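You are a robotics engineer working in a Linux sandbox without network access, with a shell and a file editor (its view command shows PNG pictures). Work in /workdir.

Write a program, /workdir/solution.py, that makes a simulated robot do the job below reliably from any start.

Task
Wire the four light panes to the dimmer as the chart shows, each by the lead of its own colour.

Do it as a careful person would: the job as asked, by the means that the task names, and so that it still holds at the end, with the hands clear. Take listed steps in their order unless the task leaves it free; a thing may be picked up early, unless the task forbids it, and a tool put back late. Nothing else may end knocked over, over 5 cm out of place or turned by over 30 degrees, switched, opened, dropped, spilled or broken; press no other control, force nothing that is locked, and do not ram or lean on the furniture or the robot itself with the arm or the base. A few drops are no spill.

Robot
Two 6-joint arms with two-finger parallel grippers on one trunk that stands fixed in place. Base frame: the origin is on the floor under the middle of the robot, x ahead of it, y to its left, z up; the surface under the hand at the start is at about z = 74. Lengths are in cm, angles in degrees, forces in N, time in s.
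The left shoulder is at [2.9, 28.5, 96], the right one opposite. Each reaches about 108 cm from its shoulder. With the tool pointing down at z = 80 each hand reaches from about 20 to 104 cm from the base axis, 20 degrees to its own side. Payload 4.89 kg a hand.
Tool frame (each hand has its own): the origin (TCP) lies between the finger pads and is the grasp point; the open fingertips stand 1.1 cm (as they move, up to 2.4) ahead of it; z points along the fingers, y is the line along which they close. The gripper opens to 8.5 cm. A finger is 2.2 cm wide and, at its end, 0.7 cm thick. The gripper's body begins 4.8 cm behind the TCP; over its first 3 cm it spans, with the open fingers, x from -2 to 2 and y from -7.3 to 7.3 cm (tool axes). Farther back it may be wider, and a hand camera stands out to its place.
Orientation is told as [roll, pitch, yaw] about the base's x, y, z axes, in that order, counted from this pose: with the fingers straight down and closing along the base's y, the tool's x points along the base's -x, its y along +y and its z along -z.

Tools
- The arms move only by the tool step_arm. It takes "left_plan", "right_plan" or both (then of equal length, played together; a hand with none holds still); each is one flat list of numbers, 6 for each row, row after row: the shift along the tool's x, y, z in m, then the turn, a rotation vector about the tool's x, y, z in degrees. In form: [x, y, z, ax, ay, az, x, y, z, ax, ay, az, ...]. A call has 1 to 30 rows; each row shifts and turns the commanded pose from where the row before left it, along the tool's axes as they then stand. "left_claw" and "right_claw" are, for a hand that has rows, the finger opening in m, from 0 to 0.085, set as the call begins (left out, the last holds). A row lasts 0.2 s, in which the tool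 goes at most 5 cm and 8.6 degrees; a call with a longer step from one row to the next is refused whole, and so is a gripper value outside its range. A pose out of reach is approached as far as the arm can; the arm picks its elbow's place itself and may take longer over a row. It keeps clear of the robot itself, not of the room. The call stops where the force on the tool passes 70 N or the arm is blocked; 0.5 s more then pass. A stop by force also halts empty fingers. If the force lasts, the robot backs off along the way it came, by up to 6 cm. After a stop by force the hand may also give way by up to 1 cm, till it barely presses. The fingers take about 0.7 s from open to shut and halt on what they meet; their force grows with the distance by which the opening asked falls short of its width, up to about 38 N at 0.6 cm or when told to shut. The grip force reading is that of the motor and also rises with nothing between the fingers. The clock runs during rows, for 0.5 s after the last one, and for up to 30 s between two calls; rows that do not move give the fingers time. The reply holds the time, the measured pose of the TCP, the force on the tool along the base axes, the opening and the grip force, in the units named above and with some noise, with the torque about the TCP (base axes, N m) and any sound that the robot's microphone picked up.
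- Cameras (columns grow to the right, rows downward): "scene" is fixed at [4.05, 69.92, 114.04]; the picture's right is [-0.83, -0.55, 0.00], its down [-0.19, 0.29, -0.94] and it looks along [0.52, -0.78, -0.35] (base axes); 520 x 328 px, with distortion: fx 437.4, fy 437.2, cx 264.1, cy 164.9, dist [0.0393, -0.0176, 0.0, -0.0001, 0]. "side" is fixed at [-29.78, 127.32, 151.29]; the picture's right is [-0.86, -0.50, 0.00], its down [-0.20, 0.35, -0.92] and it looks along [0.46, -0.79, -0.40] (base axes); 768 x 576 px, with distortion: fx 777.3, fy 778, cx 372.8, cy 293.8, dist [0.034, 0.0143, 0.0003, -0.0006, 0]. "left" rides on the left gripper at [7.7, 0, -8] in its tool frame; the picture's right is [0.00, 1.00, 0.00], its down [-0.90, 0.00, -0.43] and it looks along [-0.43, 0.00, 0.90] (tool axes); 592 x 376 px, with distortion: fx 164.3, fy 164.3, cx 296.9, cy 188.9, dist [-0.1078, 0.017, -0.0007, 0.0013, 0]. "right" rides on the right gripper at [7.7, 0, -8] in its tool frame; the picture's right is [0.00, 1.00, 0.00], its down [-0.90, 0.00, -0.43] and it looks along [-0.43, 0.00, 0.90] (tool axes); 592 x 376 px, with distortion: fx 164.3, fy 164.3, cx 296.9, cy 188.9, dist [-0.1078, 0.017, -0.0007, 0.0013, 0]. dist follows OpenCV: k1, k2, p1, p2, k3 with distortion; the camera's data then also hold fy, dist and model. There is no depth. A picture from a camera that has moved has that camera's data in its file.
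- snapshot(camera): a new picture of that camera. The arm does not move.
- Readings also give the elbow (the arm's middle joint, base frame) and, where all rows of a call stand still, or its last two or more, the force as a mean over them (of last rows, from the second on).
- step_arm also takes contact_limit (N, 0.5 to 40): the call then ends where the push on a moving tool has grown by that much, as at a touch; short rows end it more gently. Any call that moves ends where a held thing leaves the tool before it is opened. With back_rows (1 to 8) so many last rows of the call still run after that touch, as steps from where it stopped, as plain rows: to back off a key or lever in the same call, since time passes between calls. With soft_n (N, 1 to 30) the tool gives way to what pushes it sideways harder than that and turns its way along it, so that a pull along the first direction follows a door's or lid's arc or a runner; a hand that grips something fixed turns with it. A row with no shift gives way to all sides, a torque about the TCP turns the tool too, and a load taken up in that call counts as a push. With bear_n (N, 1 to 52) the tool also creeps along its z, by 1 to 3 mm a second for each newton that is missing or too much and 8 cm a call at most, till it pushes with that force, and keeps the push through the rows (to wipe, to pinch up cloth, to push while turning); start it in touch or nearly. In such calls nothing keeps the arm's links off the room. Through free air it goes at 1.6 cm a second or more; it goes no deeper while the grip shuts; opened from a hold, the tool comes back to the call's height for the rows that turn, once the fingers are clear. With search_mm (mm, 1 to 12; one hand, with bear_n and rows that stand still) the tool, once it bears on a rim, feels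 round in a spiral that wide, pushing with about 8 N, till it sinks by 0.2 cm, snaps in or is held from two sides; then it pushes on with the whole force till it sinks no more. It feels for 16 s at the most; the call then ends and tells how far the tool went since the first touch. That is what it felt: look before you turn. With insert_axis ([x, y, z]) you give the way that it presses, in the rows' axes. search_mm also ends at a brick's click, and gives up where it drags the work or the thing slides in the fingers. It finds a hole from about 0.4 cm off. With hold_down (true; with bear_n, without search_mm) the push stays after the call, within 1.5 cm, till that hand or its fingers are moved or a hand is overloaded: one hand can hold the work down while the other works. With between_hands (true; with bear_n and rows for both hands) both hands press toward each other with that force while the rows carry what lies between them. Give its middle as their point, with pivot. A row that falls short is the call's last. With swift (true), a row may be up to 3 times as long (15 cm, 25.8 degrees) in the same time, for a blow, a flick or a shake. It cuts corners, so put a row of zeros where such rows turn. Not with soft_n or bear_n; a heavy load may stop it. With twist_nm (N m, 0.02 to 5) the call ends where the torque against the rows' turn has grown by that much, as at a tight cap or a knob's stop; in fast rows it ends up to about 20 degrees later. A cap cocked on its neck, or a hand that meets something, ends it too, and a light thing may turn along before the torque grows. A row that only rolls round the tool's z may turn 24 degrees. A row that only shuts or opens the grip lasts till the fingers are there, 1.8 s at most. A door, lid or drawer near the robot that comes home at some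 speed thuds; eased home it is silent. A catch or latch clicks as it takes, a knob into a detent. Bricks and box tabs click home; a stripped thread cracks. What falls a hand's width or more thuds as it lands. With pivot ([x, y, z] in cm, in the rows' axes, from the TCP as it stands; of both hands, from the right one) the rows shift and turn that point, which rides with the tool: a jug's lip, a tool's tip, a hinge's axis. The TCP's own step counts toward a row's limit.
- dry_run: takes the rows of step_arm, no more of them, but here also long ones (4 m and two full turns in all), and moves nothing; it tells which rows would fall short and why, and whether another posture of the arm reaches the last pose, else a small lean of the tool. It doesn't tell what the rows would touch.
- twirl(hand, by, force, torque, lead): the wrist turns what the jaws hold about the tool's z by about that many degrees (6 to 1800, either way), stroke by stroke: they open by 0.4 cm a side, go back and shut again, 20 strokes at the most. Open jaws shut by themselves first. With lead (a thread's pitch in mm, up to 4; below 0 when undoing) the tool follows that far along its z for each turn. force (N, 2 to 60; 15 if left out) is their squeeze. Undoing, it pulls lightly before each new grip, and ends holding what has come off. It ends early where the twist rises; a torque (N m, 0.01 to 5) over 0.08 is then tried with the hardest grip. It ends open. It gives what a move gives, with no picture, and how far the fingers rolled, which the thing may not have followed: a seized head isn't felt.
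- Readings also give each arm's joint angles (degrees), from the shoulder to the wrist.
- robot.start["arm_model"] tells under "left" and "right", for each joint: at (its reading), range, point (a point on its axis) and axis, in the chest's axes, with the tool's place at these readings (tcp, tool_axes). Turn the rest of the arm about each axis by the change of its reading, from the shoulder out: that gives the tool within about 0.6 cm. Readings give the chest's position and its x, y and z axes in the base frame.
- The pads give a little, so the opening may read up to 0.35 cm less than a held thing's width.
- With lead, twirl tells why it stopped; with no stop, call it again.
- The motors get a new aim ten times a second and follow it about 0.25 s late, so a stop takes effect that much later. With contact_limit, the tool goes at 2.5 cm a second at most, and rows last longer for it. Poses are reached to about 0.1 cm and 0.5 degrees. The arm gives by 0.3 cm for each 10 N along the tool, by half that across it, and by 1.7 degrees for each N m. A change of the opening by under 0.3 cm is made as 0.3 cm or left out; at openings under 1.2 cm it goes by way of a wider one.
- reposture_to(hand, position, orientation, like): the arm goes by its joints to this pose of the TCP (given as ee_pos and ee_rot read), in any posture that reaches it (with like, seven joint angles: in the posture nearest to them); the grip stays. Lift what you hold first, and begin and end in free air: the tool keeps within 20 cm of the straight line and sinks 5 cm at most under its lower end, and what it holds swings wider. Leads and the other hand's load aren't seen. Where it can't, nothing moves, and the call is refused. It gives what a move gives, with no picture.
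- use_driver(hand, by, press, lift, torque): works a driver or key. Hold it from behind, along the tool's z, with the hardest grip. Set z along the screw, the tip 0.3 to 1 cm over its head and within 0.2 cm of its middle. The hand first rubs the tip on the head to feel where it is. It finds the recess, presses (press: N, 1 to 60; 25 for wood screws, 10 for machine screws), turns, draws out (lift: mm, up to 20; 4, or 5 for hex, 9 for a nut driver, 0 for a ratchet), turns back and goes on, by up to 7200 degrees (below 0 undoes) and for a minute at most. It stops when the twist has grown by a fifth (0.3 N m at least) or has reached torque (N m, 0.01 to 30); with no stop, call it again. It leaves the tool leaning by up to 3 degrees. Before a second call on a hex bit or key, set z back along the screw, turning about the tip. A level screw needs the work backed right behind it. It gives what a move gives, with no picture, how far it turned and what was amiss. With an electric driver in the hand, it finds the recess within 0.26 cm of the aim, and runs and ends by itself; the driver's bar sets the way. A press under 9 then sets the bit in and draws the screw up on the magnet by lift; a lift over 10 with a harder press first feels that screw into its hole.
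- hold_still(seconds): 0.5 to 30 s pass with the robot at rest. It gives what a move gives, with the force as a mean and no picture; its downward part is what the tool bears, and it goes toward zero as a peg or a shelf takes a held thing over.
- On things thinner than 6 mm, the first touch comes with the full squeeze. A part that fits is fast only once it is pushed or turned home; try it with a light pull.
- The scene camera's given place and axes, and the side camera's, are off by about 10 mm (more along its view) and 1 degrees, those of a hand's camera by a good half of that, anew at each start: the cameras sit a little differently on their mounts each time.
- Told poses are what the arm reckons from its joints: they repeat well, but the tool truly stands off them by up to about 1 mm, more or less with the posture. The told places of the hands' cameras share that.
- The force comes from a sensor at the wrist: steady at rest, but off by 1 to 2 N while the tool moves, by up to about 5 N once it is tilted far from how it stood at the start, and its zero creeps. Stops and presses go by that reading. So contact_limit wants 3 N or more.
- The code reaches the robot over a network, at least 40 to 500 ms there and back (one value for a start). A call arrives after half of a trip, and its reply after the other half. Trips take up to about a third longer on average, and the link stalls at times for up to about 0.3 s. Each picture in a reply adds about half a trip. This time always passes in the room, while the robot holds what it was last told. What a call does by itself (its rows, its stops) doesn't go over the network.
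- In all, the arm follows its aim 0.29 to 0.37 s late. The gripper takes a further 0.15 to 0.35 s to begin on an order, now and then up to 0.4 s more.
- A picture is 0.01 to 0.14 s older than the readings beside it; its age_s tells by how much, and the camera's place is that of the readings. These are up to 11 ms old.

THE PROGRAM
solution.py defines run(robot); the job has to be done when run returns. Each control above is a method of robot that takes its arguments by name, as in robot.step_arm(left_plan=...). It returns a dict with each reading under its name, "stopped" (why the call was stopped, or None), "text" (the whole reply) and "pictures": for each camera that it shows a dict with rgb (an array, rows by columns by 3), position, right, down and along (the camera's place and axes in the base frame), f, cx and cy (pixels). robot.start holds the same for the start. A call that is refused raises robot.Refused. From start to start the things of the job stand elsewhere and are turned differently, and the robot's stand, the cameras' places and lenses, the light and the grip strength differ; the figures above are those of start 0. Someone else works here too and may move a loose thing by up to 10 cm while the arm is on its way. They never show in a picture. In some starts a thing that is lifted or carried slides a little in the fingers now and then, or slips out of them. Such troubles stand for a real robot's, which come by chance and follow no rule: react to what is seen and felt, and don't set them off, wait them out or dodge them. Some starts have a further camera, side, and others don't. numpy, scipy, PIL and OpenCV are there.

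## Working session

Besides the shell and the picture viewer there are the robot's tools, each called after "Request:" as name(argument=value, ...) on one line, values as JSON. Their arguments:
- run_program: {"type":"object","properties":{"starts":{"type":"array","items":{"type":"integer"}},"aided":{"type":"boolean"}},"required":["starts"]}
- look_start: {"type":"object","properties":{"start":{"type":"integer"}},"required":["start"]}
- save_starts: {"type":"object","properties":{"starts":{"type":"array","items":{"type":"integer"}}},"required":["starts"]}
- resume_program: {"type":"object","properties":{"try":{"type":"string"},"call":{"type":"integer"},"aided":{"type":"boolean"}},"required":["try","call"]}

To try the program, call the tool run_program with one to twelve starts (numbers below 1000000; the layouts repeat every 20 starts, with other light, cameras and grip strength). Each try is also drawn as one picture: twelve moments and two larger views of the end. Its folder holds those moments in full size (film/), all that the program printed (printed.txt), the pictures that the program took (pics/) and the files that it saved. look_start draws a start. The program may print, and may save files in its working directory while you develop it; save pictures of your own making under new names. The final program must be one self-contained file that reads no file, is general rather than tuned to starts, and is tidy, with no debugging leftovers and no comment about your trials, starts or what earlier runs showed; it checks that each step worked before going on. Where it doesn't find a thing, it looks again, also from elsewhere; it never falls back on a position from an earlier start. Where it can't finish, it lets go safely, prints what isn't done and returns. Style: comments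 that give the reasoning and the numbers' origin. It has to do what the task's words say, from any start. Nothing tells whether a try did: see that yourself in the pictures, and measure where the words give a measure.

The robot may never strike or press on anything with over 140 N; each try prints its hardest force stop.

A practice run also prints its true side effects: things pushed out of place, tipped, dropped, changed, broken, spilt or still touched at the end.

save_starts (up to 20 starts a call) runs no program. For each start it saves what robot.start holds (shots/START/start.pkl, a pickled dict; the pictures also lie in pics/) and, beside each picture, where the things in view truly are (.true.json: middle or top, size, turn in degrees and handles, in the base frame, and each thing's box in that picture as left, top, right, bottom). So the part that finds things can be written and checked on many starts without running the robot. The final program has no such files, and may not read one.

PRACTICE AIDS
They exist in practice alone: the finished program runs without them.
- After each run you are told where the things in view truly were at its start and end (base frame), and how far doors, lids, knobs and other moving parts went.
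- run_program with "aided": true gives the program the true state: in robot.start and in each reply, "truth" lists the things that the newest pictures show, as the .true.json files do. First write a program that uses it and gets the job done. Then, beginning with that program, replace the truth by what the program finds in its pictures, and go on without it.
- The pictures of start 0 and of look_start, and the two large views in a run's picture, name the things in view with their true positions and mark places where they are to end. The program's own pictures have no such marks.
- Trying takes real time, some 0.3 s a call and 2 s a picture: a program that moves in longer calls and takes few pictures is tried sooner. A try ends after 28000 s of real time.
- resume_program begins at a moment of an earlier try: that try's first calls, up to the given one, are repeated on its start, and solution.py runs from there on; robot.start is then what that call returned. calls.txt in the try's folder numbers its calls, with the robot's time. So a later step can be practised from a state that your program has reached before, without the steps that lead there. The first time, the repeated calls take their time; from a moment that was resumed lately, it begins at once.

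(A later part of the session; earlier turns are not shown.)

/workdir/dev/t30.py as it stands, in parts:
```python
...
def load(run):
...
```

View /workdir/runs/070_start504/film.png

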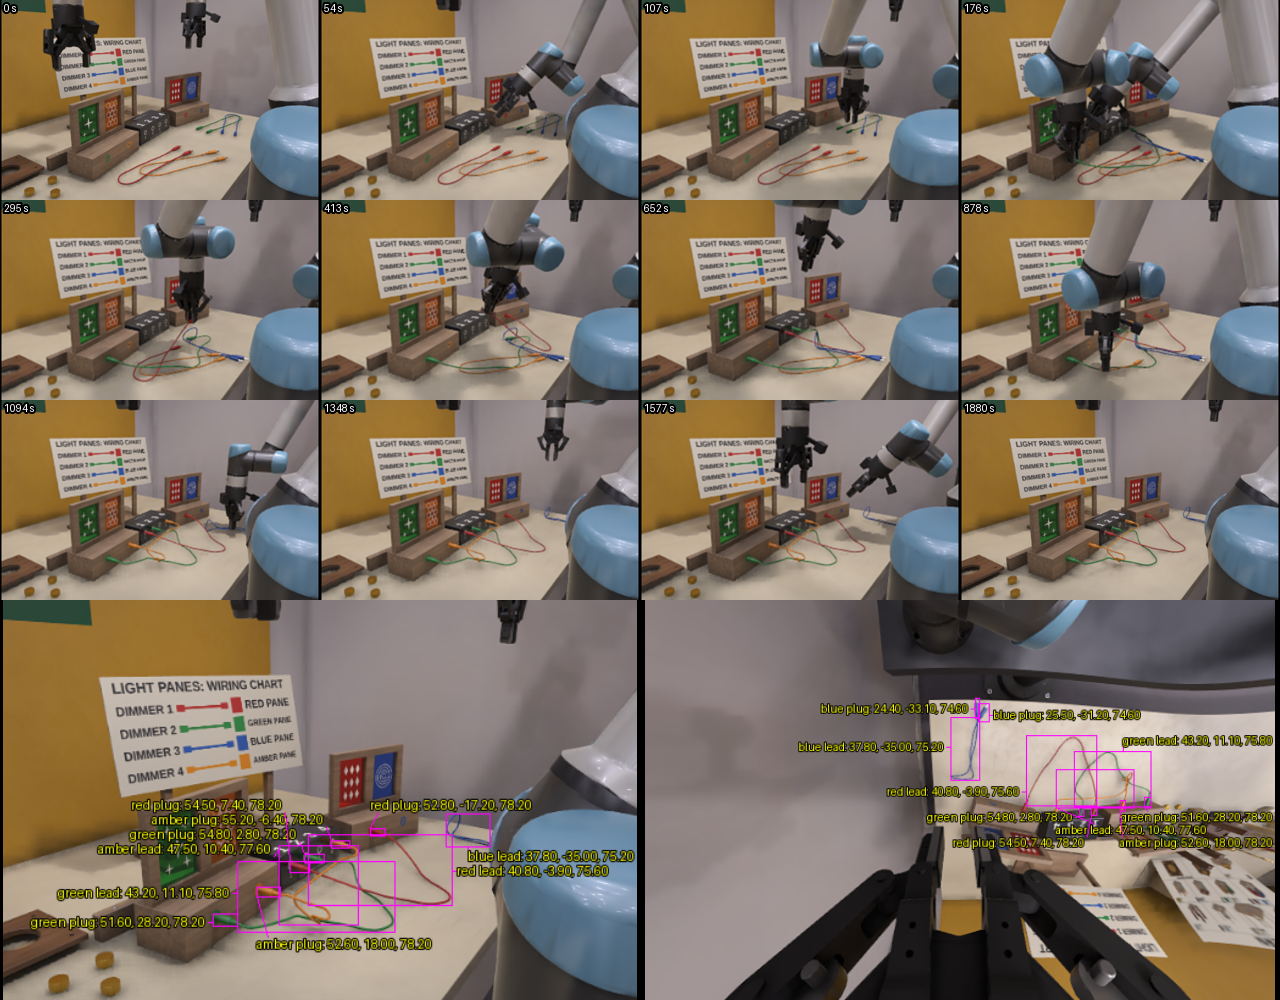

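```bash
cd /workdir && cp solution.py final_070.py && cp -r src src_v11 && head -5 runs/070_start504/calls.txt && ls runs/070_start504/pics | wc -l && ls runs/070_start504/pics | tail -24 && sed -n 1,135p src/d_plugs.py
```

```text
1 1.7 s step_arm
2 3.7 s step_arm
3 6.4 s step_arm
4 6.7 s snapshot
5 7.0 s snapshot
420
814_left.json
814_left.png
815_right.json
815_right.png
818_left.json
818_left.png
819_right.json
819_right.png
825_left.json
825_left.png
826_right.json
826_right.png
829_left.json
829_left.png
830_right.json
830_right.png
835_left.json
835_left.png
836_right.json
836_right.png
839_left.json
839_left.png
840_right.json
840_right.png

# ---------------------------------------------------------------- plugs and the chart

# How well things fit a plug's outline: a plug in plain view by over 0.85; one that is partly covered,
# two cords side by side, or a brass nut, by under 0.8.
HALF_PLUG, CLEAR_PLUG, SURE_PLUG = 0.5, 0.8, 0.9


class Plug:
    """A loose plug: the middle of its body, and the heading of its pin."""

    def __init__(self, colour, middle, heading, score):
        self.colour, self.middle, self.heading, self.score = colour, middle, heading, score


def plug_outline(view, middle, heading, step):
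    """A plug's coloured parts as this camera sees them, laid into the level plane through its axis."""
    along, aside = np.meshgrid(np.arange(-3.0, 2.61, step), np.arange(-1.3, 1.31, step), indexing="ij")
    sight = view.place - middle
    slant_along, slant_aside = sight @ unit(heading) / sight[2], sight @ unit(heading + 90) / sight[2]
    outline = np.zeros(along.shape, np.float32)
    rear = -BODY_LENGTH / 2
    for start, end, radius in ((rear, -rear, PLUG_RADIUS), (rear - RELIEF_LENGTH, rear, 0.3), (-9.0, rear, 0.15)):
        # The sight line is within `radius` of the axis between the heights mid - half and mid + half.
        k = 1 + slant_aside ** 2
        mid, half = -aside * slant_aside / k, np.sqrt(np.maximum(radius ** 2 * k - aside ** 2, 0)) / k
        at, spread = along + mid * slant_along, half * abs(slant_along)
        outline[(half > 0) & (at + spread > start) & (at - spread < end)] = 1
    pixel = np.linalg.norm(sight) / view.picture["f"]
    return cv2.GaussianBlur(outline, (0, 0), 0.8 * pixel / step)


def fit_plug(view, colour, middle, headings, reach, step=0.1):
    """The plug that best explains the picture within `reach` of `middle`, with one of these headings."""
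    best = Plug(colour, middle, 0.0, 0.0)
    n = int(round(reach / step))
    for heading in headings:
        outline = plug_outline(view, middle, heading, step)
        along, aside = np.meshgrid(-3.0 + step * np.arange(-n, outline.shape[0] + n),
                                   -1.3 + step * np.arange(-n, outline.shape[1] + n), indexing="ij")
        pixels = view.project(middle + along[..., None] * unit(heading) + aside[..., None] * unit(heading + 90))
        patch = view.sample(view.feature(colour), pixels)
        # The shape has to agree, and there must be about a plug's worth of colour; a cord has a third of it.
        amount = cv2.matchTemplate(patch, outline, cv2.TM_CCORR) / (outline ** 2).sum()
        fit = cv2.matchTemplate(patch, outline, cv2.TM_CCOEFF_NORMED) * np.minimum(amount / 0.45, 1)
        i, j = np.unravel_index(np.argmax(fit), fit.shape)
        if fit[i, j] > best.score:
            place = middle + step * ((i - n) * unit(heading) + (j - n) * unit(heading + 90))
            best = Plug(colour, place, wrap(heading), float(fit[i, j]))
    return best


def hidden_by_boxes(view, points, boxes):
    """Which of these points near the table lie in or behind a box or a seated plug, as the camera sees it."""
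    hidden = np.zeros(points.shape[:-1], bool)
    sight = view.place - points
    sight = sight / sight[..., 2:]
    for box in boxes:
        blocks = [(-0.1, BOX_DEPTH + 25, 0.0, box.width / 2, height) for height in (0.0, 2.0, 4.0, 6.0)]
        blocks += [(-BODY_LENGTH - RELIEF_LENGTH, 0.0, box.offsets[index], 0.8, SOCKET_HEIGHT - PLUG_RADIUS)
                   for index in box.plugged]
        for front, back, left, half_width, height in blocks:
            local = points + height * sight - box.at(0.0, left)
            behind, aside = local @ unit(box.yaw), local @ unit(box.yaw + 90)
            hidden |= (behind > front) & (behind < back) & (np.abs(aside) < half_width)
    return hidden


def find_plugs(view, colour, boxes):
    """All that may be a loose plug of this colour, as far from the camera as a plug is some pixels wide."""
    step = 0.15
    x, y = np.meshgrid(*(np.arange(c - 36, c + 36, step) for c in view.place[:2]), indexing="ij")
    points = np.stack([x, y, np.full_like(x, TABLE_Z + PLUG_RADIUS)], -1)
    pixels = view.project(points)
    usable = view.shows(pixels, View.FREE_ROWS + 15) & ~hidden_by_boxes(view, points, boxes)
    # Blurring by a plug's radius leaves a plug much stronger than a cord.
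    thick = cv2.GaussianBlur(view.sample(view.feature(colour), pixels) * usable, (0, 0), PLUG_RADIUS / step)
    peaks = np.argwhere((thick == cv2.dilate(thick, np.ones((11, 11)))) & (thick > max(0.2, 0.55 * thick.max())))
    plugs = []
    for i, j in sorted(peaks, key=lambda peak: -thick[tuple(peak)])[:8]:
        plug = fit_plug(view, colour, points[i, j], np.arange(0, 360, 12), 0.9)
        plug = fit_plug(view, colour, plug.middle, plug.heading + np.arange(-9, 10, 1.5), 0.25, 0.05)
        if plug.score > 0.4:
            plugs.append(plug)
    return distinct(plugs)


def distinct(plugs):
    """The plugs by falling score, without the weaker of two at one place."""
    kept = []
    for plug in sorted(plugs, key=lambda p: -p.score):
        if all(np.linalg.norm(plug.middle - other.middle) > 1.3 for other in kept):
            kept.append(plug)
    return kept


def loose_plugs(views, colour, boxes):
    """The plugs of this colour that lie on the table, the clearest first. A cord that hangs near a camera
    may look as thick as a plug, but another camera then sees nothing at that place on the table."""
    plugs = []
    for view in views:
        for plug in find_plugs(view, colour, boxes):
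            fits = [fit_plug(other, colour, plug.middle, [plug.heading], 0.5) for other in views
                    if other.shows(other.project(plug.middle)) and not hidden_by_boxes(other, plug.middle, boxes)]
            if len(fits) > 1:
                middle, score = np.mean([fit.middle for fit in fits], axis=0), np.mean([fit.score for fit in fits])
                plugs.append(Plug(colour, middle, plug.heading, score))
    return distinct(plugs)


def plug_in_socket(view, box, index, colour):
    """Whether this picture shows a plug of this colour in the socket, be it home or part way in."""
    # From 1.5 to 2.5 cm in front of the socket there is the plug's body in either case.
    points = np.array([[box.at(-out, box.offsets[index] + aside) for out in (1.5, 2.0, 2.5)] for aside in (-0.3, 0, 0.3)])
    # A plug there gives over 0.47, the wood behind an empty socket under 0.35.
    return np.median(view.sample(view.feature(colour), view.project(points))) > 0.42


def stands_out(view, box, index, colour):
    """Whether this picture from above shows the plug in the socket short of home."""
    home = box.at(-BODY_LENGTH / 2, box.offsets[index])
    plug = fit_plug(view, colour, home - 0.4 * unit(box.yaw), [box.yaw], 0.9, 0.05)
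    # A latched plug measures up to 0.2 cm; one that has slipped its latch, over 0.5.
    return plug.score > CLEAR_PLUG and (home - plug.middle) @ unit(box.yaw) > 0.35


def runs_under(view, box, colour):
    """Where a cord of this colour crosses the table right up to the box's front, or None."""
    half = box.width / 2 + 0.2
    out, left = np.meshgrid(np.arange(0.4, 2.0, 0.15), np.arange(-half, half + 0.1, 0.1), indexing="ij")
    points = box.at(-out[..., None], left[..., None], 0.15 - SOCKET_HEIGHT)
    strip = view.sample(cv2.dilate(view.feature(colour), np.ones((2, 2))), view.project(points) + 0.5)
    # Each line along the front has to meet it. A cord gives over 0.24, bare table under 0.12.
    return points[0, strip[0].argmax()] if strip.max(1).min() > 0.17 else None
```

```bash
cd /workdir && cat src/b_view.py | sed -n 1,110p; cat dev/dbg.py | head -70; cat runs/070_start504/pics/840_right.json | head -c 900; ls dev
```

```text
# ---------------------------------------------------------------- pictures

class Camera:
    """What is learnt about a hand camera: the error of its told mount (shift and turn in its own
    axes), and the colour in which it sees the bare table."""

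    def __init__(self):
        self.mount = np.zeros(6)
        self.white = None


class View:
    """One picture of a hand camera."""

    FREE_ROWS = 200     # the gripper fills the picture from about here down

    def __init__(self, picture, camera):
        self.picture, self.camera = picture, camera
        self.axes = np.array([picture["right"], picture["down"], picture["along"]], float)
        self.told_place = np.array(picture["position"], float)
        self.rgb = np.asarray(picture["rgb"], np.float32)
        self._features = {}
        if camera.white is None:
            camera.white = self.table_colour()

    @property
    def place(self):
        return self.told_place + self.camera.mount[:3] @ self.axes

    def project(self, points):
        """Pixels (column, row) of points; those behind or far beside the lens get -1000."""
        mount = self.camera.mount
        turn = Rotation.from_rotvec(mount[3:], degrees=True).as_matrix()
        q = ((points - self.told_place) @ self.axes.T - mount[:3]) @ turn
        depth = np.maximum(q[..., 2], 0.5)
        x, y = q[..., 0] / depth, q[..., 1] / depth
        k1, k2, p1, p2, k3 = self.picture["dist"]
        r2 = x * x + y * y
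        gain = 1 + r2 * (k1 + r2 * (k2 + r2 * k3))
        column = self.picture["f"] * (x * gain + 2 * p1 * x * y + p2 * (r2 + 2 * x * x)) + self.picture["cx"]
        row = self.picture["fy"] * (y * gain + p1 * (r2 + 2 * y * y) + 2 * p2 * x * y) + self.picture["cy"]
        return np.where(((q[..., 2] > 0.5) & (r2 < 7))[..., None], np.stack([column, row], -1), -1000.0)

    def shows(self, pixels, rows=FREE_ROWS):
        return ((pixels[..., 0] > 1) & (pixels[..., 0] < self.rgb.shape[1] - 2)
                & (pixels[..., 1] > 1) & (pixels[..., 1] < rows))

    @staticmethod
    def sample(image, pixels):
        """The image's values at a two-dimensional array of pixels."""
        return cv2.remap(image, pixels.astype(np.float32), None, cv2.INTER_LINEAR)

    def table_colour(self):
        """Dividing by this cancels the camera's brightness and cast. A camera's first picture is mostly
        bare table, so the median of the lighter half leaves out leads, boxes and shadows."""
        x, y = np.meshgrid(np.arange(26.0, 56.0, 0.7), np.arange(-36.0, 36.0, 0.7))
        pixels = self.project(np.stack([x, y, np.full_like(x, TABLE_Z)], -1))
        seen = self.sample(self.rgb, pixels)[self.shows(pixels)]
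        light = seen.sum(1)
        return np.median(seen[light >= np.median(light)], axis=0)

    def chroma(self):
        """Each pixel's chroma as a complex number whose angle is the hue; shade leaves it unchanged."""
        if "chroma" not in self._features:
            r, g, b = np.moveaxis(self.rgb / self.camera.white, -1, 0)
            total = r + g + b + 0.1     # the 0.1 keeps the grain of black areas from counting as colour
            self._features["chroma"] = ((r - g) + 1.155j * ((r + g) / 2 - b)) / total
        return self._features["chroma"]

    def feature(self, kind):
        """How much each pixel is of this kind ("white" or a colour): about 0 for no, 1 for yes."""
        if kind not in self._features:
            if kind == "white":
                image = (self.rgb / self.camera.white).min(-1)
            else:
                hue, usual = COLOURS[kind]
                chroma = self.chroma() * np.exp(-1j * np.radians(hue))
                # Red and amber are only 32 degrees apart, so their share falls to nothing 22 degrees off.
                strict = 2.5 if kind in ("red", "amber") else 1.0
                image = np.clip((chroma.real - strict * np.maximum(np.abs(chroma.imag) - 0.015, 0)) / usual, 0, 1.2)
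            self._features[kind] = image.astype(np.float32)
        return self._features[kind]


# ======== dev overlay (never part of the final program)
import time as _time, pickle as _pickle
_f=lambda a,n=2:'['+','.join(f'{v:.{n}f}' for v in np.ravel(a))+']'
_LOG=open('log.txt','w')
def log(*a): print(*a,file=_LOG,flush=True)
class _Spy:
    def __init__(s,r): s.r=r; s.start=r.start; s.Refused=r.Refused; s.n=0; s.truth=[]; s.truths={}; s.snaps=[]; s.t0=_time.time()
    def snapshot(s,**k):
        x=s.r.snapshot(**k); s.n+=1; s.truth=x.get('truth',[]); s.truths[s.n]=s.truth; s.snaps.append(s.n); log(f'  #{s.n} snap',k['camera']); return x
    def step_arm(s,**k):
        x=s.r.step_arm(**k); s.n+=1
        hs=[h for h in HANDS if h+'_plan' in k]; hold=[f"{h[0]}F{_f(x[h+'_contact_force'],0)}" for h in HANDS if h not in hs and x[h+'_contact_force'][2]>15]
        o={a.replace('contact_limit','cl'):(np.round(b,3).tolist() if not isinstance(b,bool) else b) for a,b in k.items() if 'plan' not in a}
        extra=[l for l in x['text'].splitlines() if l.startswith('heard') or ':' not in l]
        log(f"  #{s.n} t{x['t']:.0f}/{_time.time()-s.t0:.0f}",*[f"{h[0].upper()} {len(k[h+'_plan'])//6}r {_f(x[h+'_ee_pos'])} {_f(x[h+'_ee_rot'],1)} F{_f(x[h+'_contact_force'],1)} g{x[h+'_finger_gap']}" for h in hs],o or '',('STOP '+x['stopped'].replace('stopped in row','row').replace('the force on the tool changed by as much as was asked','limit').split(';')[0][:90]) if x['stopped'] else '',*extra,*hold)
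        return x
    def __getattr__(s,a): return getattr(s.r,a)
def _d(x):
    if isinstance(x,Grasp): return f"Grasp({x.hand} {x.plug.colour} {_f(x.plug.middle[:2])} h{x.plug.heading:.0f} s{x.plug.score:.2f} to={(x.socket[0].kinds[0],x.socket[1]) if x.socket else None} {_f(x.pose.place)} {_f(x.pose.angles,0)} o{x.opening:.1f}{' CORD' if x.by_cord else ''})"
    if isinstance(x,Box): return f"Box({x.kinds[0]} {_f(x.middle)} {x.yaw:.1f} {list(x.plugged)})"
    if isinstance(x,Pose): return f"{_f(x.place)}{_f(x.angles,0)}"
    if isinstance(x,(tuple,list)): return '('+' '.join(map(_d,x))+')'
    if isinstance(x,View): return 'V'
    if isinstance(x,np.ndarray): return _f(x,1)
    if isinstance(x,Plug): return f'Plug({x.colour} {_f(x.middle)} h{x.heading:.0f} s{x.score:.2f})'
    if isinstance(x,float): return f'{x:.2f}'
    if callable(x): return 'fn'
    return str(x)
_LOOKS=[]
def _trace(name):
    f=getattr(Job,name,None)
    if f is None: return
    def g(self,*a,**k):
        if name not in ('make_way','follow_box','pairings','aim','choose','carry','grasp_for'): log('>',name,_d(a))
        try: r=f(self,*a,**k)
        except Trouble as e:
            log('! TROUBLE in',name,':',e)
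            if not getattr(e,'told',0): e.told=1; print(f'#{self.robot.n} {name}: {e}'.replace('stopped in row','row').replace('the force on the tool changed by as much as was asked','limit').split(';')[0][:100])
            raise
        if name=='pairings':
            r=list(r)
            if r: log('<',name,_d([(p,s[0].kinds[0],s[1]) for p,s in r]))
        elif name=='look_over':
            _LOOKS.append(([(len(self.robot.snaps)-4+k,self.robot.snaps[k-4],v.camera.mount.copy(),v.camera.white) for k,v in enumerate(self.views)],[(b.kinds,b.middle.copy(),b.yaw,dict(b.plugged)) for b in self.boxes],[(t['name'],t.get('centre')) for n in self.robot.snaps[-4:] for t in self.robot.truths[n]]))
            _pickle.dump(_LOOKS,open('looks.pkl','wb'))
            if self.doubtful: print('#',self.robot.n,'doubtful',_d(self.doubtful))
        elif name=='inspect':
            if self.doubtful: print('#',self.robot.n,'stands out',_d(self.doubtful))
        elif (r is not None and (name!='make_way' or r)) or name=='choose': log('<',name,_d(r),_d(a[0]) if name in('follow_box','grasp_for') else '')
        return r
    setattr(Job,name,g)
for _n in 'blind_grasp calibrate follow_box choose take hold_box find_hole push_home press_again plug_in put_down aim pairings carry look_over grasp_for draw_out brace lift_screen release_screen make_way haul_in inspect rise'.split(): _trace(_n)
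_so=stands_out
def stands_out(view,box,index,colour):
    home=box.at(-BODY_LENGTH/2,box.offsets[index]); p=fit_plug(view,colour,home-0.4*unit(box.yaw),[box.yaw],0.9,0.05)
    log('  standout',box.kinds[0],index,f'{(home-p.middle)@unit(box.yaw):.2f} {p.score:.2f}'); return _so(view,box,index,colour)
_run=run
def run(robot):
    spy=_Spy(robot)
    _run(spy)
    print('calls',spy.n,'real',round(_time.time()-spy.t0))
{"position": [30.42, -25.45, 108.01], "right": [-0.005, 1.0, 0.0049], "down": [0.9025, 0.0024, 0.4308], "along": [0.4307, 0.0065, -0.9025], "f": 164.3, "cx": 296.9, "cy": 188.9, "fy": 164.3, "dist": [-0.1078, 0.017, -0.0007, 0.0013, 0], "model": "radial", "age_s": 0.106}base.py
boxes.py
cache.py
cal.pkl
cam.py
cases8.py
ctx.sh
dbg.py
e1.py
e2.py
e3.py
ed.py
lib.py
m_left0.png
m_left1.png
m_right0.png
m_right1.png
m_scene0.png
m_scene1.png
mk.sh
mkw7.py
mkw8.py
mock.py
mock2.py
mont.py
ov.py
pic.py
probe.py
probes.py
pulls.py
push.py
push2.py
push3.py
rp.py
summ.py
t.png
t1.py
t10.py
t11.py
t12.py
t13.py
t14.py
t15.py
t16.py
t17.py
t18.py
t19.py
t2.png
t2.py
t20.py
t21.py
t22.py
t23.py
t24.py
t25.py
t26.py
t27.py
t28.py
t3.py
t30.py
t31.py
t32.py
t33.py
t34.py
t35.py
t36.py
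t37.py
t4.py
t40.py
t41.py
t42.py
t43.py
t5.py
t6.py
t7.py
t8.py
t9.py
takes.py
tile.py
v1.py
v2.py
v3.py
v4.py
v5.py
v6.py
w1.py
w2.py
w3.py
w4.py
w5.py
w6.py
w7.py
w8.py
w9.py
x1.py
x2.py
x3.py
```

```bash
cd /workdir && python3 - <<'EOF'
import glob,os,cv2,json,numpy as np
fs=sorted(glob.glob('runs/070_start504/pics/*_right.png'),key=lambda f:int(os.path.basename(f).split('_')[0]))
sel=[]
for f in fs:
    j=json.load(open(f[:-3]+'json'))
    sel.append((f,j))
print([k for k in sel[-1][1]])
top=[(f,j) for f,j in sel if j['along'][2]<-0.85 and int(os.path.basename(f).split('_')[0])>380]
print([(os.path.basename(f)[:3],np.round(j['position']).tolist()) for f,j in top])
pick=top[:10]+top[-5:]
T=[]
for f,j in pick:
    im=cv2.imread(f)[:260].copy(); cv2.putText(im,os.path.basename(f),(3,14),0,.5,(0,255,255),1); T.append(im)
T+=[T[0]*0]*(-len(T)%3)
cv2.imwrite('/tmp/a.png',np.vstack([np.hstack(T[i:i+3]) for i in range(0,len(T),3)]))
EOF
```

```text
['position', 'right', 'down', 'along', 'f', 'cx', 'cy', 'fy', 'dist', 'model', 'age_s']
[('402', [39.0, -13.0, 106.0]), ('421', [39.0, -13.0, 106.0]), ('424', [40.0, 18.0, 93.0]), ('426', [40.0, 18.0, 89.0]), ('469', [39.0, -13.0, 106.0]), ('489', [39.0, -13.0, 106.0]), ('508', [39.0, -13.0, 106.0]), ('527', [39.0, -13.0, 106.0]), ('538', [39.0, -13.0, 106.0]), ('550', [39.0, -13.0, 106.0]), ('561', [39.0, -13.0, 106.0]), ('580', [39.0, -13.0, 106.0]), ('599', [39.0, -13.0, 106.0]), ('615', [39.0, -13.0, 106.0]), ('634', [39.0, -13.0, 106.0]), ('645', [39.0, -13.0, 106.0]), ('656', [30.0, -8.0, 104.0]), ('666', [42.0, -25.0, 110.0]), ('676', [47.0, -8.0, 110.0]), ('686', [30.0, -25.0, 108.0]), ('697', [39.0, -13.0, 106.0]), ('707', [30.0, -8.0, 104.0]), ('717', [42.0, -25.0, 110.0]), ('727', [47.0, -8.0, 110.0]), ('738', [30.0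, -25.0, 108.0]), ('748', [39.0, -13.0, 106.0]), ('758', [30.0, -8.0, 104.0]), ('768', [42.0, -25.0, 110.0]), ('778', [47.0, -8.0, 110.0]), ('789', [30.0, -25.0, 108.0]), ('799', [39.0, -13.0, 106.0]), ('809', [30.0, -8.0, 104.0]), ('819', [42.0, -25.0, 110.0]), ('830', [47.0, -8.0, 110.0]), ('840', [30.0, -25.0, 108.0])]
```

View /tmp/a.png

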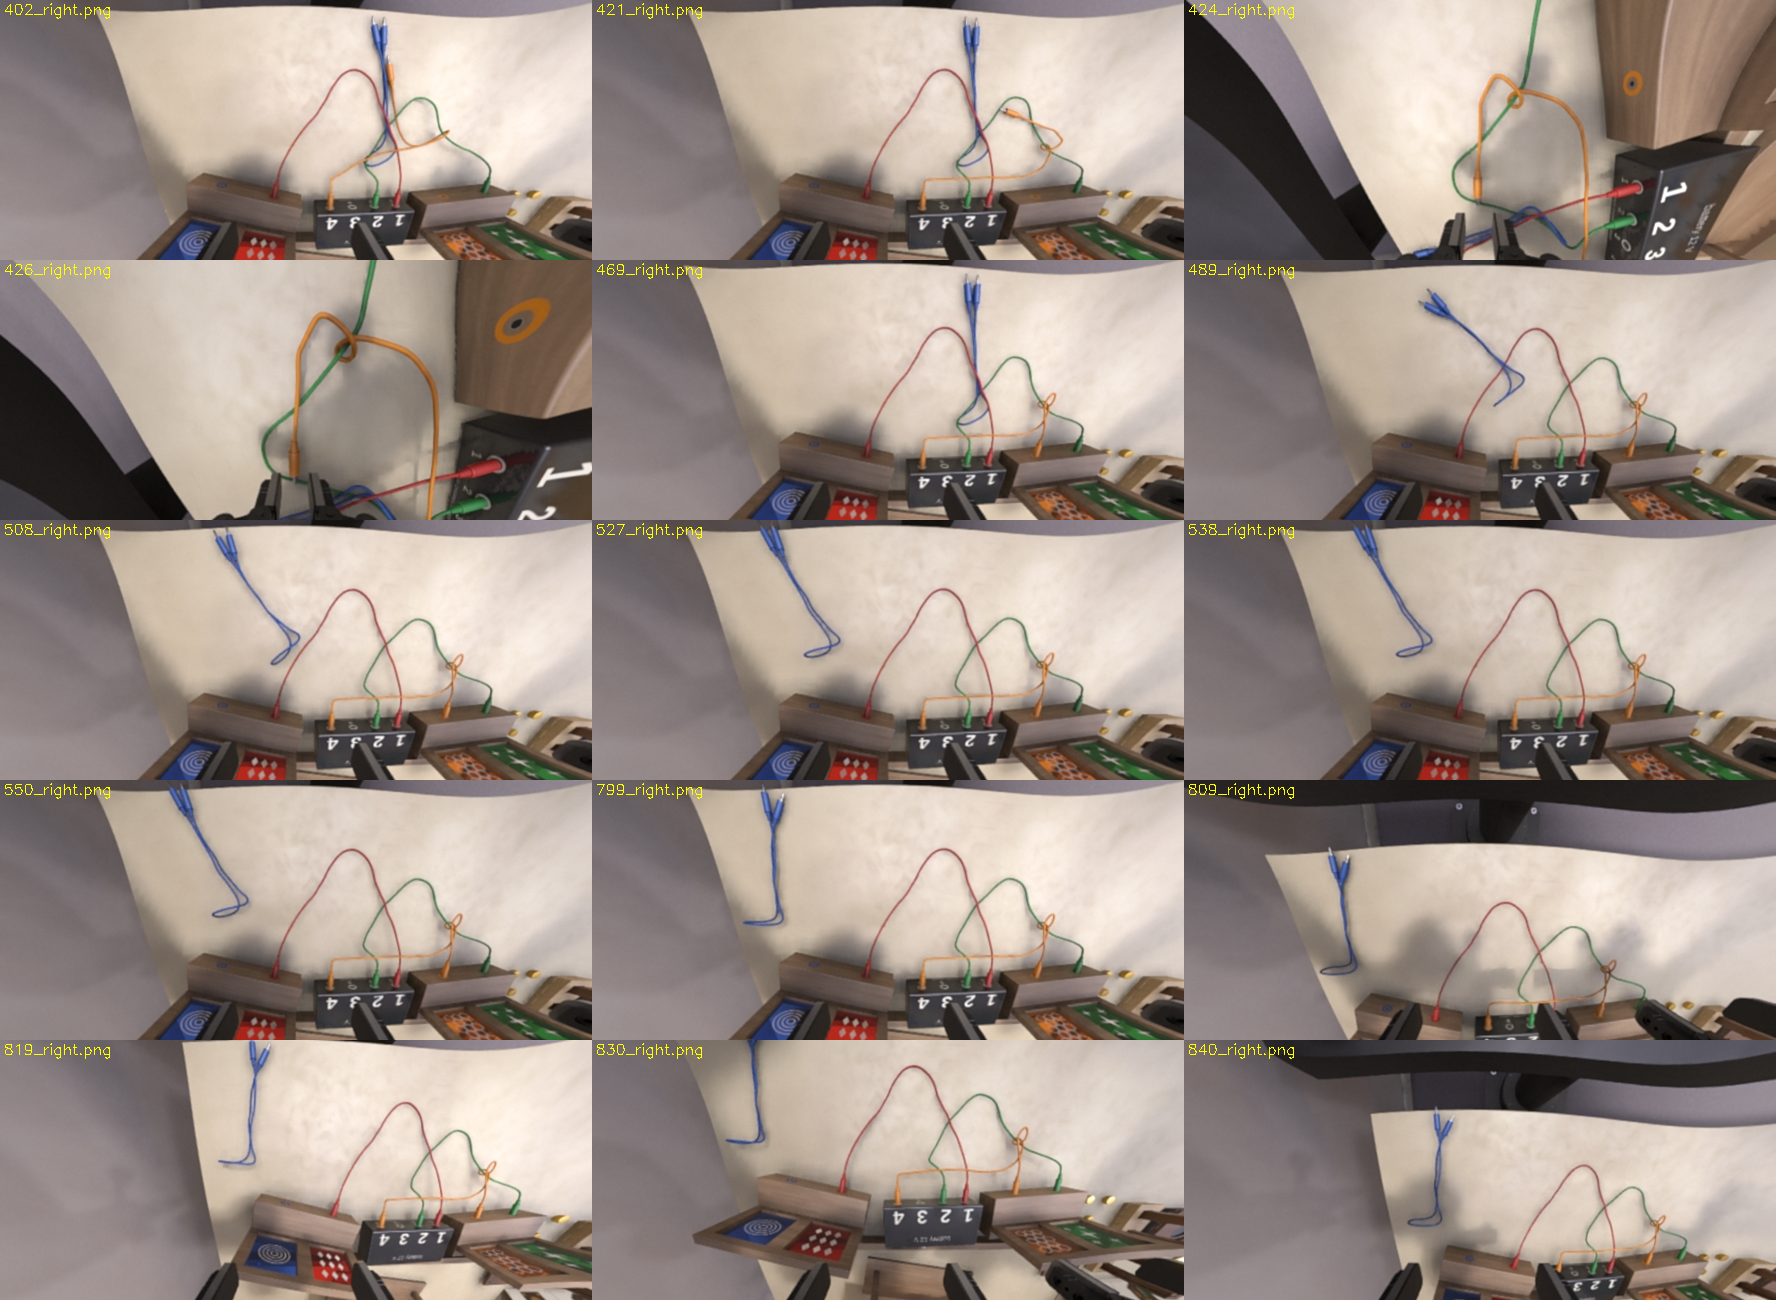

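```bash
cd /workdir && sed -n 1,115p src/g_plan.py; sed -n 1,30p dev/rp.py; grep -n "class Cords" -A75 src/d_plugs.py
```

```text
# ---------------------------------------------------------------- choosing grasps and holds

GRASP_Z = TABLE_Z + FINGERTIP + 0.06    # the fingertips just clear the table
GRASP_BACK = 0.25       # the TCP behind the body's middle: the pads then end 0.45 cm short of its front
FRAME_OPENING = 4.5     # 1.5 cm of play on each side of a screen's frame, which leans where it stands on a cord
CORD_GAPS = (0.1, 0.75)     # what the fingers read when shut on a cord of 0.3 cm, or on two
PLUG_DROP = GRASP_Z - TABLE_Z - PLUG_RADIUS     # a held plug's axis below the TCP
PIN_REACH = GRASP_BACK + BODY_LENGTH / 2 + PIN_LENGTH       # its pin's tip ahead of the TCP
ROLLS = (0.0, -12.0, 10.0, 17.0)    # of the plugging hand, towards the box's middle; more, and a finger's link meets the box
HOLD_FORCE = 45.0       # a box slides at about 7 N and a plug latches at 16; this makes the box stand about 30
HOLD_PULL = 8.0         # the holding hand also draws the box towards the plug, by half of what that takes
ARM_GIVE = 0.04         # cm for each newton, sideways at the fingertips


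class Grasp:
    """A way to take a plug. With a `socket`, (box, index), it holds the plug squarely, fit for going in
    there; without one it only serves to move the plug. `gaps` bound what the shut fingers should read."""

    def __init__(self, plug, hand, pose, opening=OPENING, gaps=(0.95, 1.2), socket=None):
        self.plug, self.hand, self.pose, self.opening, self.gaps, self.socket = plug, hand, pose, opening, gaps, socket
        self.tips = pose.place + FINGERTIP * pose.axes[:, 2]
        self.by_cord = gaps == CORD_GAPS
        self.blind = self.by_cord       # whether the plug is too covered to be aimed at from near
        self.droop, self.lag = 0.0, 0.0     # how far its pin is taken to point down, and to stand back, between the pads

    def is_like(self, other):
        """Whether the other took hold of the same plug's body, or of the same piece of cord."""
        return (self.plug.colour, self.by_cord) == (other.plug.colour, other.by_cord) \
            and np.linalg.norm(self.tips - other.tips) < 2.0


def way_down(arm, pose, opening):
    """Balls that fill the arm's way straight down to this pose on the table; None if it is out of reach."""
    way = [arm.balls(pose.at_height(z), opening) for z in (TRAVEL_Z + 1, TABLE_Z + 8, TABLE_Z + 5, pose.place[2])]
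    return None if any(balls is None for balls in way) else np.vstack(way)


def room_for_grasp(arms, hand, boxes, pose, opening):
    """The least room while the hand comes down to this pose, with the other one parked."""
    balls = way_down(arms[hand], pose, opening)
    if balls is None:
        return -np.inf
    return min(room_to_boxes(balls, boxes), room_between(balls, arms[other_hand(hand)].parked_balls) - 1.0)


def square_grasp(arms, boxes, plug, socket):
    """The grasp from straight above with the pin pointing away from the camera, or None."""
    hand = plugging_hand(*socket)
    place = plug.middle - GRASP_BACK * unit(plug.heading)
    # The wrist cannot reach a gap of 18 degrees, but the shutting pads turn a plug by half of that.
    for skew, turns in itertools.product((0, 5, -5, 10, -10), (0, 360, -360)):
        pose = Pose([*place[:2], GRASP_Z], [0, 0, wrap(plug.heading) + skew + turns])
        if room_for_grasp(arms, hand, boxes, pose, OPENING) > 0.3:
            return Grasp(plug, hand, pose, socket=socket)
    return None


def both_hands_grasps(plug, tips, pitch, yaw, opening, gaps):
    """All the ways for either hand to bring its fingertips to this place and attitude."""
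    for hand, flip, turns in itertools.product(HANDS, (0, 180), (0, 360, -360)):
        pose = Pose(tips, [0, pitch, wrap(yaw + flip) + turns])
        yield Grasp(plug, hand, pose.shifted(-FINGERTIP * pose.axes[:, 2]), opening, gaps)


def body_grasps(cords, plug):
    """Ways to take a plug by its body just to move it: askew, leaning, or over the cords beside it.
    Each as (cost, grasp)."""
    for back, skew, lift, pitch in itertools.product((0.0, 1.0, -1.1), (0, 25, -25, 45, -45), (0.0, 0.3), (0, 20, -20)):
        if not (pitch and lift) and not (back and abs(skew) > 30):
            opening = OPENING + 3.6 * np.sin(np.radians(skew)) ** 2
            tips = plug.middle - back * unit(plug.heading)
            tips[2] = GRASP_Z - FINGERTIP + lift + 1.1 * abs(np.sin(np.radians(pitch)))     # a leaning pad's corner is lower
            low, high = cords.under(tips, plug.heading + skew, 1.3, opening / 2 + 0.8)
            # Lifted by a cord's thickness the fingertips pass over the cords on the table, and still reach below the axis.
            cost = high + low * (0.2 if lift else 1.0) + lift + abs(skew) / 100 + abs(pitch) / 40 + 0.15 * abs(back)
            for grasp in both_hands_grasps(plug, tips, pitch, plug.heading + skew, opening, (0.9, 1.25 + abs(skew) / 25)):
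                yield cost, grasp


def cord_grasps(cords, plug):
    """Ways to take a plug by a free stretch of its cord, which draws it out from under others. Each as (cost, grasp)."""
    for middle, heading, length, scatter in cords.stretches(plug):
        # Once it is drawn along, the plug lies in line with that stretch. A single straight cord scatters by 0.25 cm.
        trailing = Plug(plug.colour, middle + length * unit(heading) + PLUG_RADIUS * UP, heading, plug.score)
        others = sum(cords.under(middle, heading, 1.5, 2.1, but=plug.colour))
        cost = 0.5 + length / 20 + 6 * max(0.0, scatter - 0.25) + others
        for grasp in both_hands_grasps(trailing, middle + 0.06 * UP, 0, heading, OPENING, CORD_GAPS):
            yield cost, grasp


def cheapest_grasp(arms, boxes, choices, tried):
    """Of these (cost, grasp) the best for which there is room, or None."""
    def surcharge(grasp):
        # Far over on the other side an arm may be stopped by the other's shoulder.
        crossing = max(0.0, -arms[grasp.hand].side * grasp.pose.place[1]) / 20
        repeats = sum(1.5 + 0.5 * (other.hand == grasp.hand) for other in tried if grasp.is_like(other))
        return crossing + repeats + abs(grasp.pose.angles[2]) / 1000

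    choices = [(cost + surcharge(grasp), grasp) for cost, grasp in choices]
    best = (np.inf, None)
    for cost, grasp in sorted(choices, key=lambda choice: choice[0]):
        if cost < best[0]:
            room = room_for_grasp(arms, grasp.hand, boxes, grasp.pose, grasp.opening)
            if room > 0.2:
                best = min(best, (cost + max(0.0, 1.0 - room), grasp), key=lambda choice: choice[0])
    return best[1]


def plugging_hand(box, index):
    """The hand on the socket's side of the box, so that the arms do not cross when the other holds it."""
    return "left" if box.offsets[index] > 0 else "right"


def pin_tip(droop, lag):
# rebuilds calibrated views of a run from its pictures
exec(open('/workdir/dev/lib.py').read())
import json,os,re
def pic(f):
    j=json.load(open(f[:-4]+'.json')); j['rgb']=cv2.imread(f)[...,::-1].copy(); return j
def load_run(run):
    fs=[f for f in sorted(glob.glob(f'/workdir/runs/{run}/pics/*.png'),key=lambda f:int(os.path.basename(f).split('_')[0])) if not os.path.basename(f).startswith('000') and ('left' in f or 'right' in f)]
    calls=[int(m.group(1)) for m in re.finditer(r'#(\d+) snap',open(f'/workdir/runs/{run}/log.txt').read())]
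    assert len(calls)==len(fs),(len(calls),len(fs))
    cams={h:Camera() for h in HANDS}
    V=[View(pic(f),cams['left' if 'left' in f else 'right']) for f in fs]
    for v,c,f in zip(V,calls,fs): v.call=c; v.file=f
    L=open(f'/workdir/runs/{run}/log.txt').read()
    n=len(re.findall(r'#\d+ snap',L[:L.index('< calibrate True')]))
    boxes=find_boxes(V[2:4]); 
    for reach in (2.0,.6): adjust(sight_rings(V[2:n],boxes,reach),boxes,[c.mount for c in cams.values()])
    # look_overs
    out=[]
    for m in re.finditer(r'#(\d+) snap left\n  #\d+ snap right\n((?:< follow_box.*\n){3})(?:.*\n){2}  #(\d+) snap left',L):
        a,b=int(m.group(1)),int(m.group(3)); bs=[]
        for bx,l in zip(boxes,m.group(2).splitlines()):
            g=re.search(r'Box\((\w+) \[(.*?)\] (\S+) \[(.*)\]',l); k=[x for x in boxes if x.kinds[0]==g.group(1)][0]
            B=Box(k.kinds,eval(g.group(2)),float(g.group(3)))
            for i in eval('['+g.group(4)+']'): B.plugged[i]=['red','green','blue','amber'][i] if B.is_dimmer else B.kinds[i]
            bs.append(B)
        out.append(([v for v in V if v.call in (a,a+1,b,b+1)],bs))
    return out
def looks(run):
    for vs,bs,*rest in pickle.load(open(f'/workdir/runs/{run}/looks.pkl','rb')):
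        views=[]
163:class Cords:
164-    """The cords within `reach` of `centre`, but for the end of `plug`, as maps: those on the table and those
165-    above it. A point in space holds a cord only if all the pictures show one there."""
166-
167-    STEP = 0.15
168-
169-    def __init__(self, views, boxes, centre, reach, plug=None):
170-        self.corner = centre[:2] - reach
171-        span = np.arange(0, 2 * reach, self.STEP)
172-        heights = np.arange(0.15, SOCKET_HEIGHT + 0.3, 0.3)     # no cord hangs higher than the sockets
173-        z, x, y = np.meshgrid(TABLE_Z + heights, self.corner[0] + span, self.corner[1] + span, indexing="ij")
174-        points = np.stack([x, y, z], -1).reshape(-1, len(span), 3)
175-        witnesses, denied = np.zeros(points.shape[:2], int), np.zeros(points.shape[:2], bool)
176-        votes = {colour: witnesses.copy() for colour in COLOURS}
177-        for view in views:
178-            pixels, sight = view.project(points), view.place - points
179-            # A picture tells nothing where a box is in the line of sight: the wood passes for red or amber.
180-            behind = points - sight * (points[..., 2:] - TABLE_Z) / sight[..., 2:]
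181-            tells = view.shows(pixels) & ~hidden_by_boxes(view, behind, boxes)
182-            # Widening the cords by a pixel allows for the cameras' errors.
183-            seen = {colour: view.sample(cv2.dilate(view.feature(colour), np.ones((2, 2))), pixels + 0.5) > 0.22
184-                    for colour in COLOURS}
185-            witnesses += tells
186-            denied |= tells & ~np.any(list(seen.values()), axis=0)
187-            if plug:
188-                across = np.cross(sight, unit(plug.heading))
189-                off_axis = np.abs(((points - plug.middle) * across).sum(-1))
190-                own = off_axis < (PLUG_RADIUS + 0.4) * np.linalg.norm(across, axis=-1)
191-            for colour in COLOURS:
192-                # A plug's rim may take a near hue.
193-                if plug and abs(wrap(COLOURS[colour][0] - COLOURS[plug.colour][0])) < 45:
194-                    seen[colour] &= ~own
195-                votes[colour] += tells & seen[colour]
196-        # In some of the pictures another cord may lie in front, so the colour goes by the majority.
197-        filled = {colour: (~denied & (2 * count > witnesses)).reshape(z.shape) for colour, count in votes.items()}
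198-        self.places = np.stack([x[0], y[0]], -1)
199-        self.low = {colour: cells[0] for colour, cells in filled.items()}
200-        # One picture alone cannot tell heights; and seen from two, a cord on the table blurs up to about 1 cm.
201-        witnesses = witnesses.reshape(z.shape)
202-        self.high = {colour: (cells & (witnesses > 1))[heights > 1.0].any(0) for colour, cells in filled.items()}
203-        self.all = {colour: cells[0] | (cells & (witnesses > 2)).any(0) for colour, cells in filled.items()}
204-
205-    def under(self, place, yaw, half_length, half_width, but=None):
206-        """About how many cm of cord lie on the table in this rectangle, and how many hang over it; but for one colour."""
207-        along, aside = np.meshgrid(np.arange(-half_length, half_length, 0.1), np.arange(-half_width, half_width, 0.1))
208-        points = place[:2] + along[..., None] * unit(yaw)[:2] + aside[..., None] * unit(yaw + 90)[:2]
209-        i, j = np.clip(np.round((points - self.corner) / self.STEP).astype(int), 0, len(self.places) - 1).T
210-        covered = (np.any([cells[i, j] for colour, cells in layer.items() if colour != but], axis=0)
211-                   for layer in (self.low, self.high))
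212-        return [cells.sum() * 0.1 ** 2 / 0.6 for cells in covered]      # a cord maps 0.6 cm wide
213-
214-    def lengths_from(self, plug, gap):
215-        """For each place, how far it is from this plug along its cord, whose map may have gaps this wide."""
216-        width = 2 * round(gap / self.STEP / 2) + 1
217-        way = cv2.dilate(self.all[plug.colour].astype(np.uint8), np.ones((width, width))) > 0
218-        reached = np.linalg.norm(self.places - plug.middle[:2], axis=-1) < 2.4      # the plug itself
219-        lengths = np.where(reached, 0.0, np.inf)
220-        for far in np.arange(2.4, 14.0, self.STEP):
221-            front = (cv2.dilate(reached.astype(np.uint8), np.ones((3, 3))) > 0) & way & ~reached
222-            lengths[front], reached = far, reached | front
223-        return lengths
224-
225-    def stretches(self, plug):
226-        """Places where the cord that leaves this plug lies on the table, each as (middle, heading towards
227-        the plug, length of cord to the plug, scatter in cm about a straight line)."""
228-        own = self.all[plug.colour]
229-        # A cord that crosses leaves a gap of 1 cm in the map, one that runs alongside a longer one.
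230-        for gap in (1.0, 2.2, 3.5):
231-            places, lengths = self.places[own], self.lengths_from(plug, gap)[own]
232-            if np.any((6 < lengths) & (lengths < 12)):
233-                break
234-        for place, far in zip(places[::12], lengths[::12]):
235-            near = np.linalg.norm(places - place, axis=1) < 1.8
236-            if 3.4 < far < 12 and near.sum() > 40:
237-                middle = places[near].mean(0)
238-                spreads, directions = np.linalg.eigh(np.cov(places[near].T))
```

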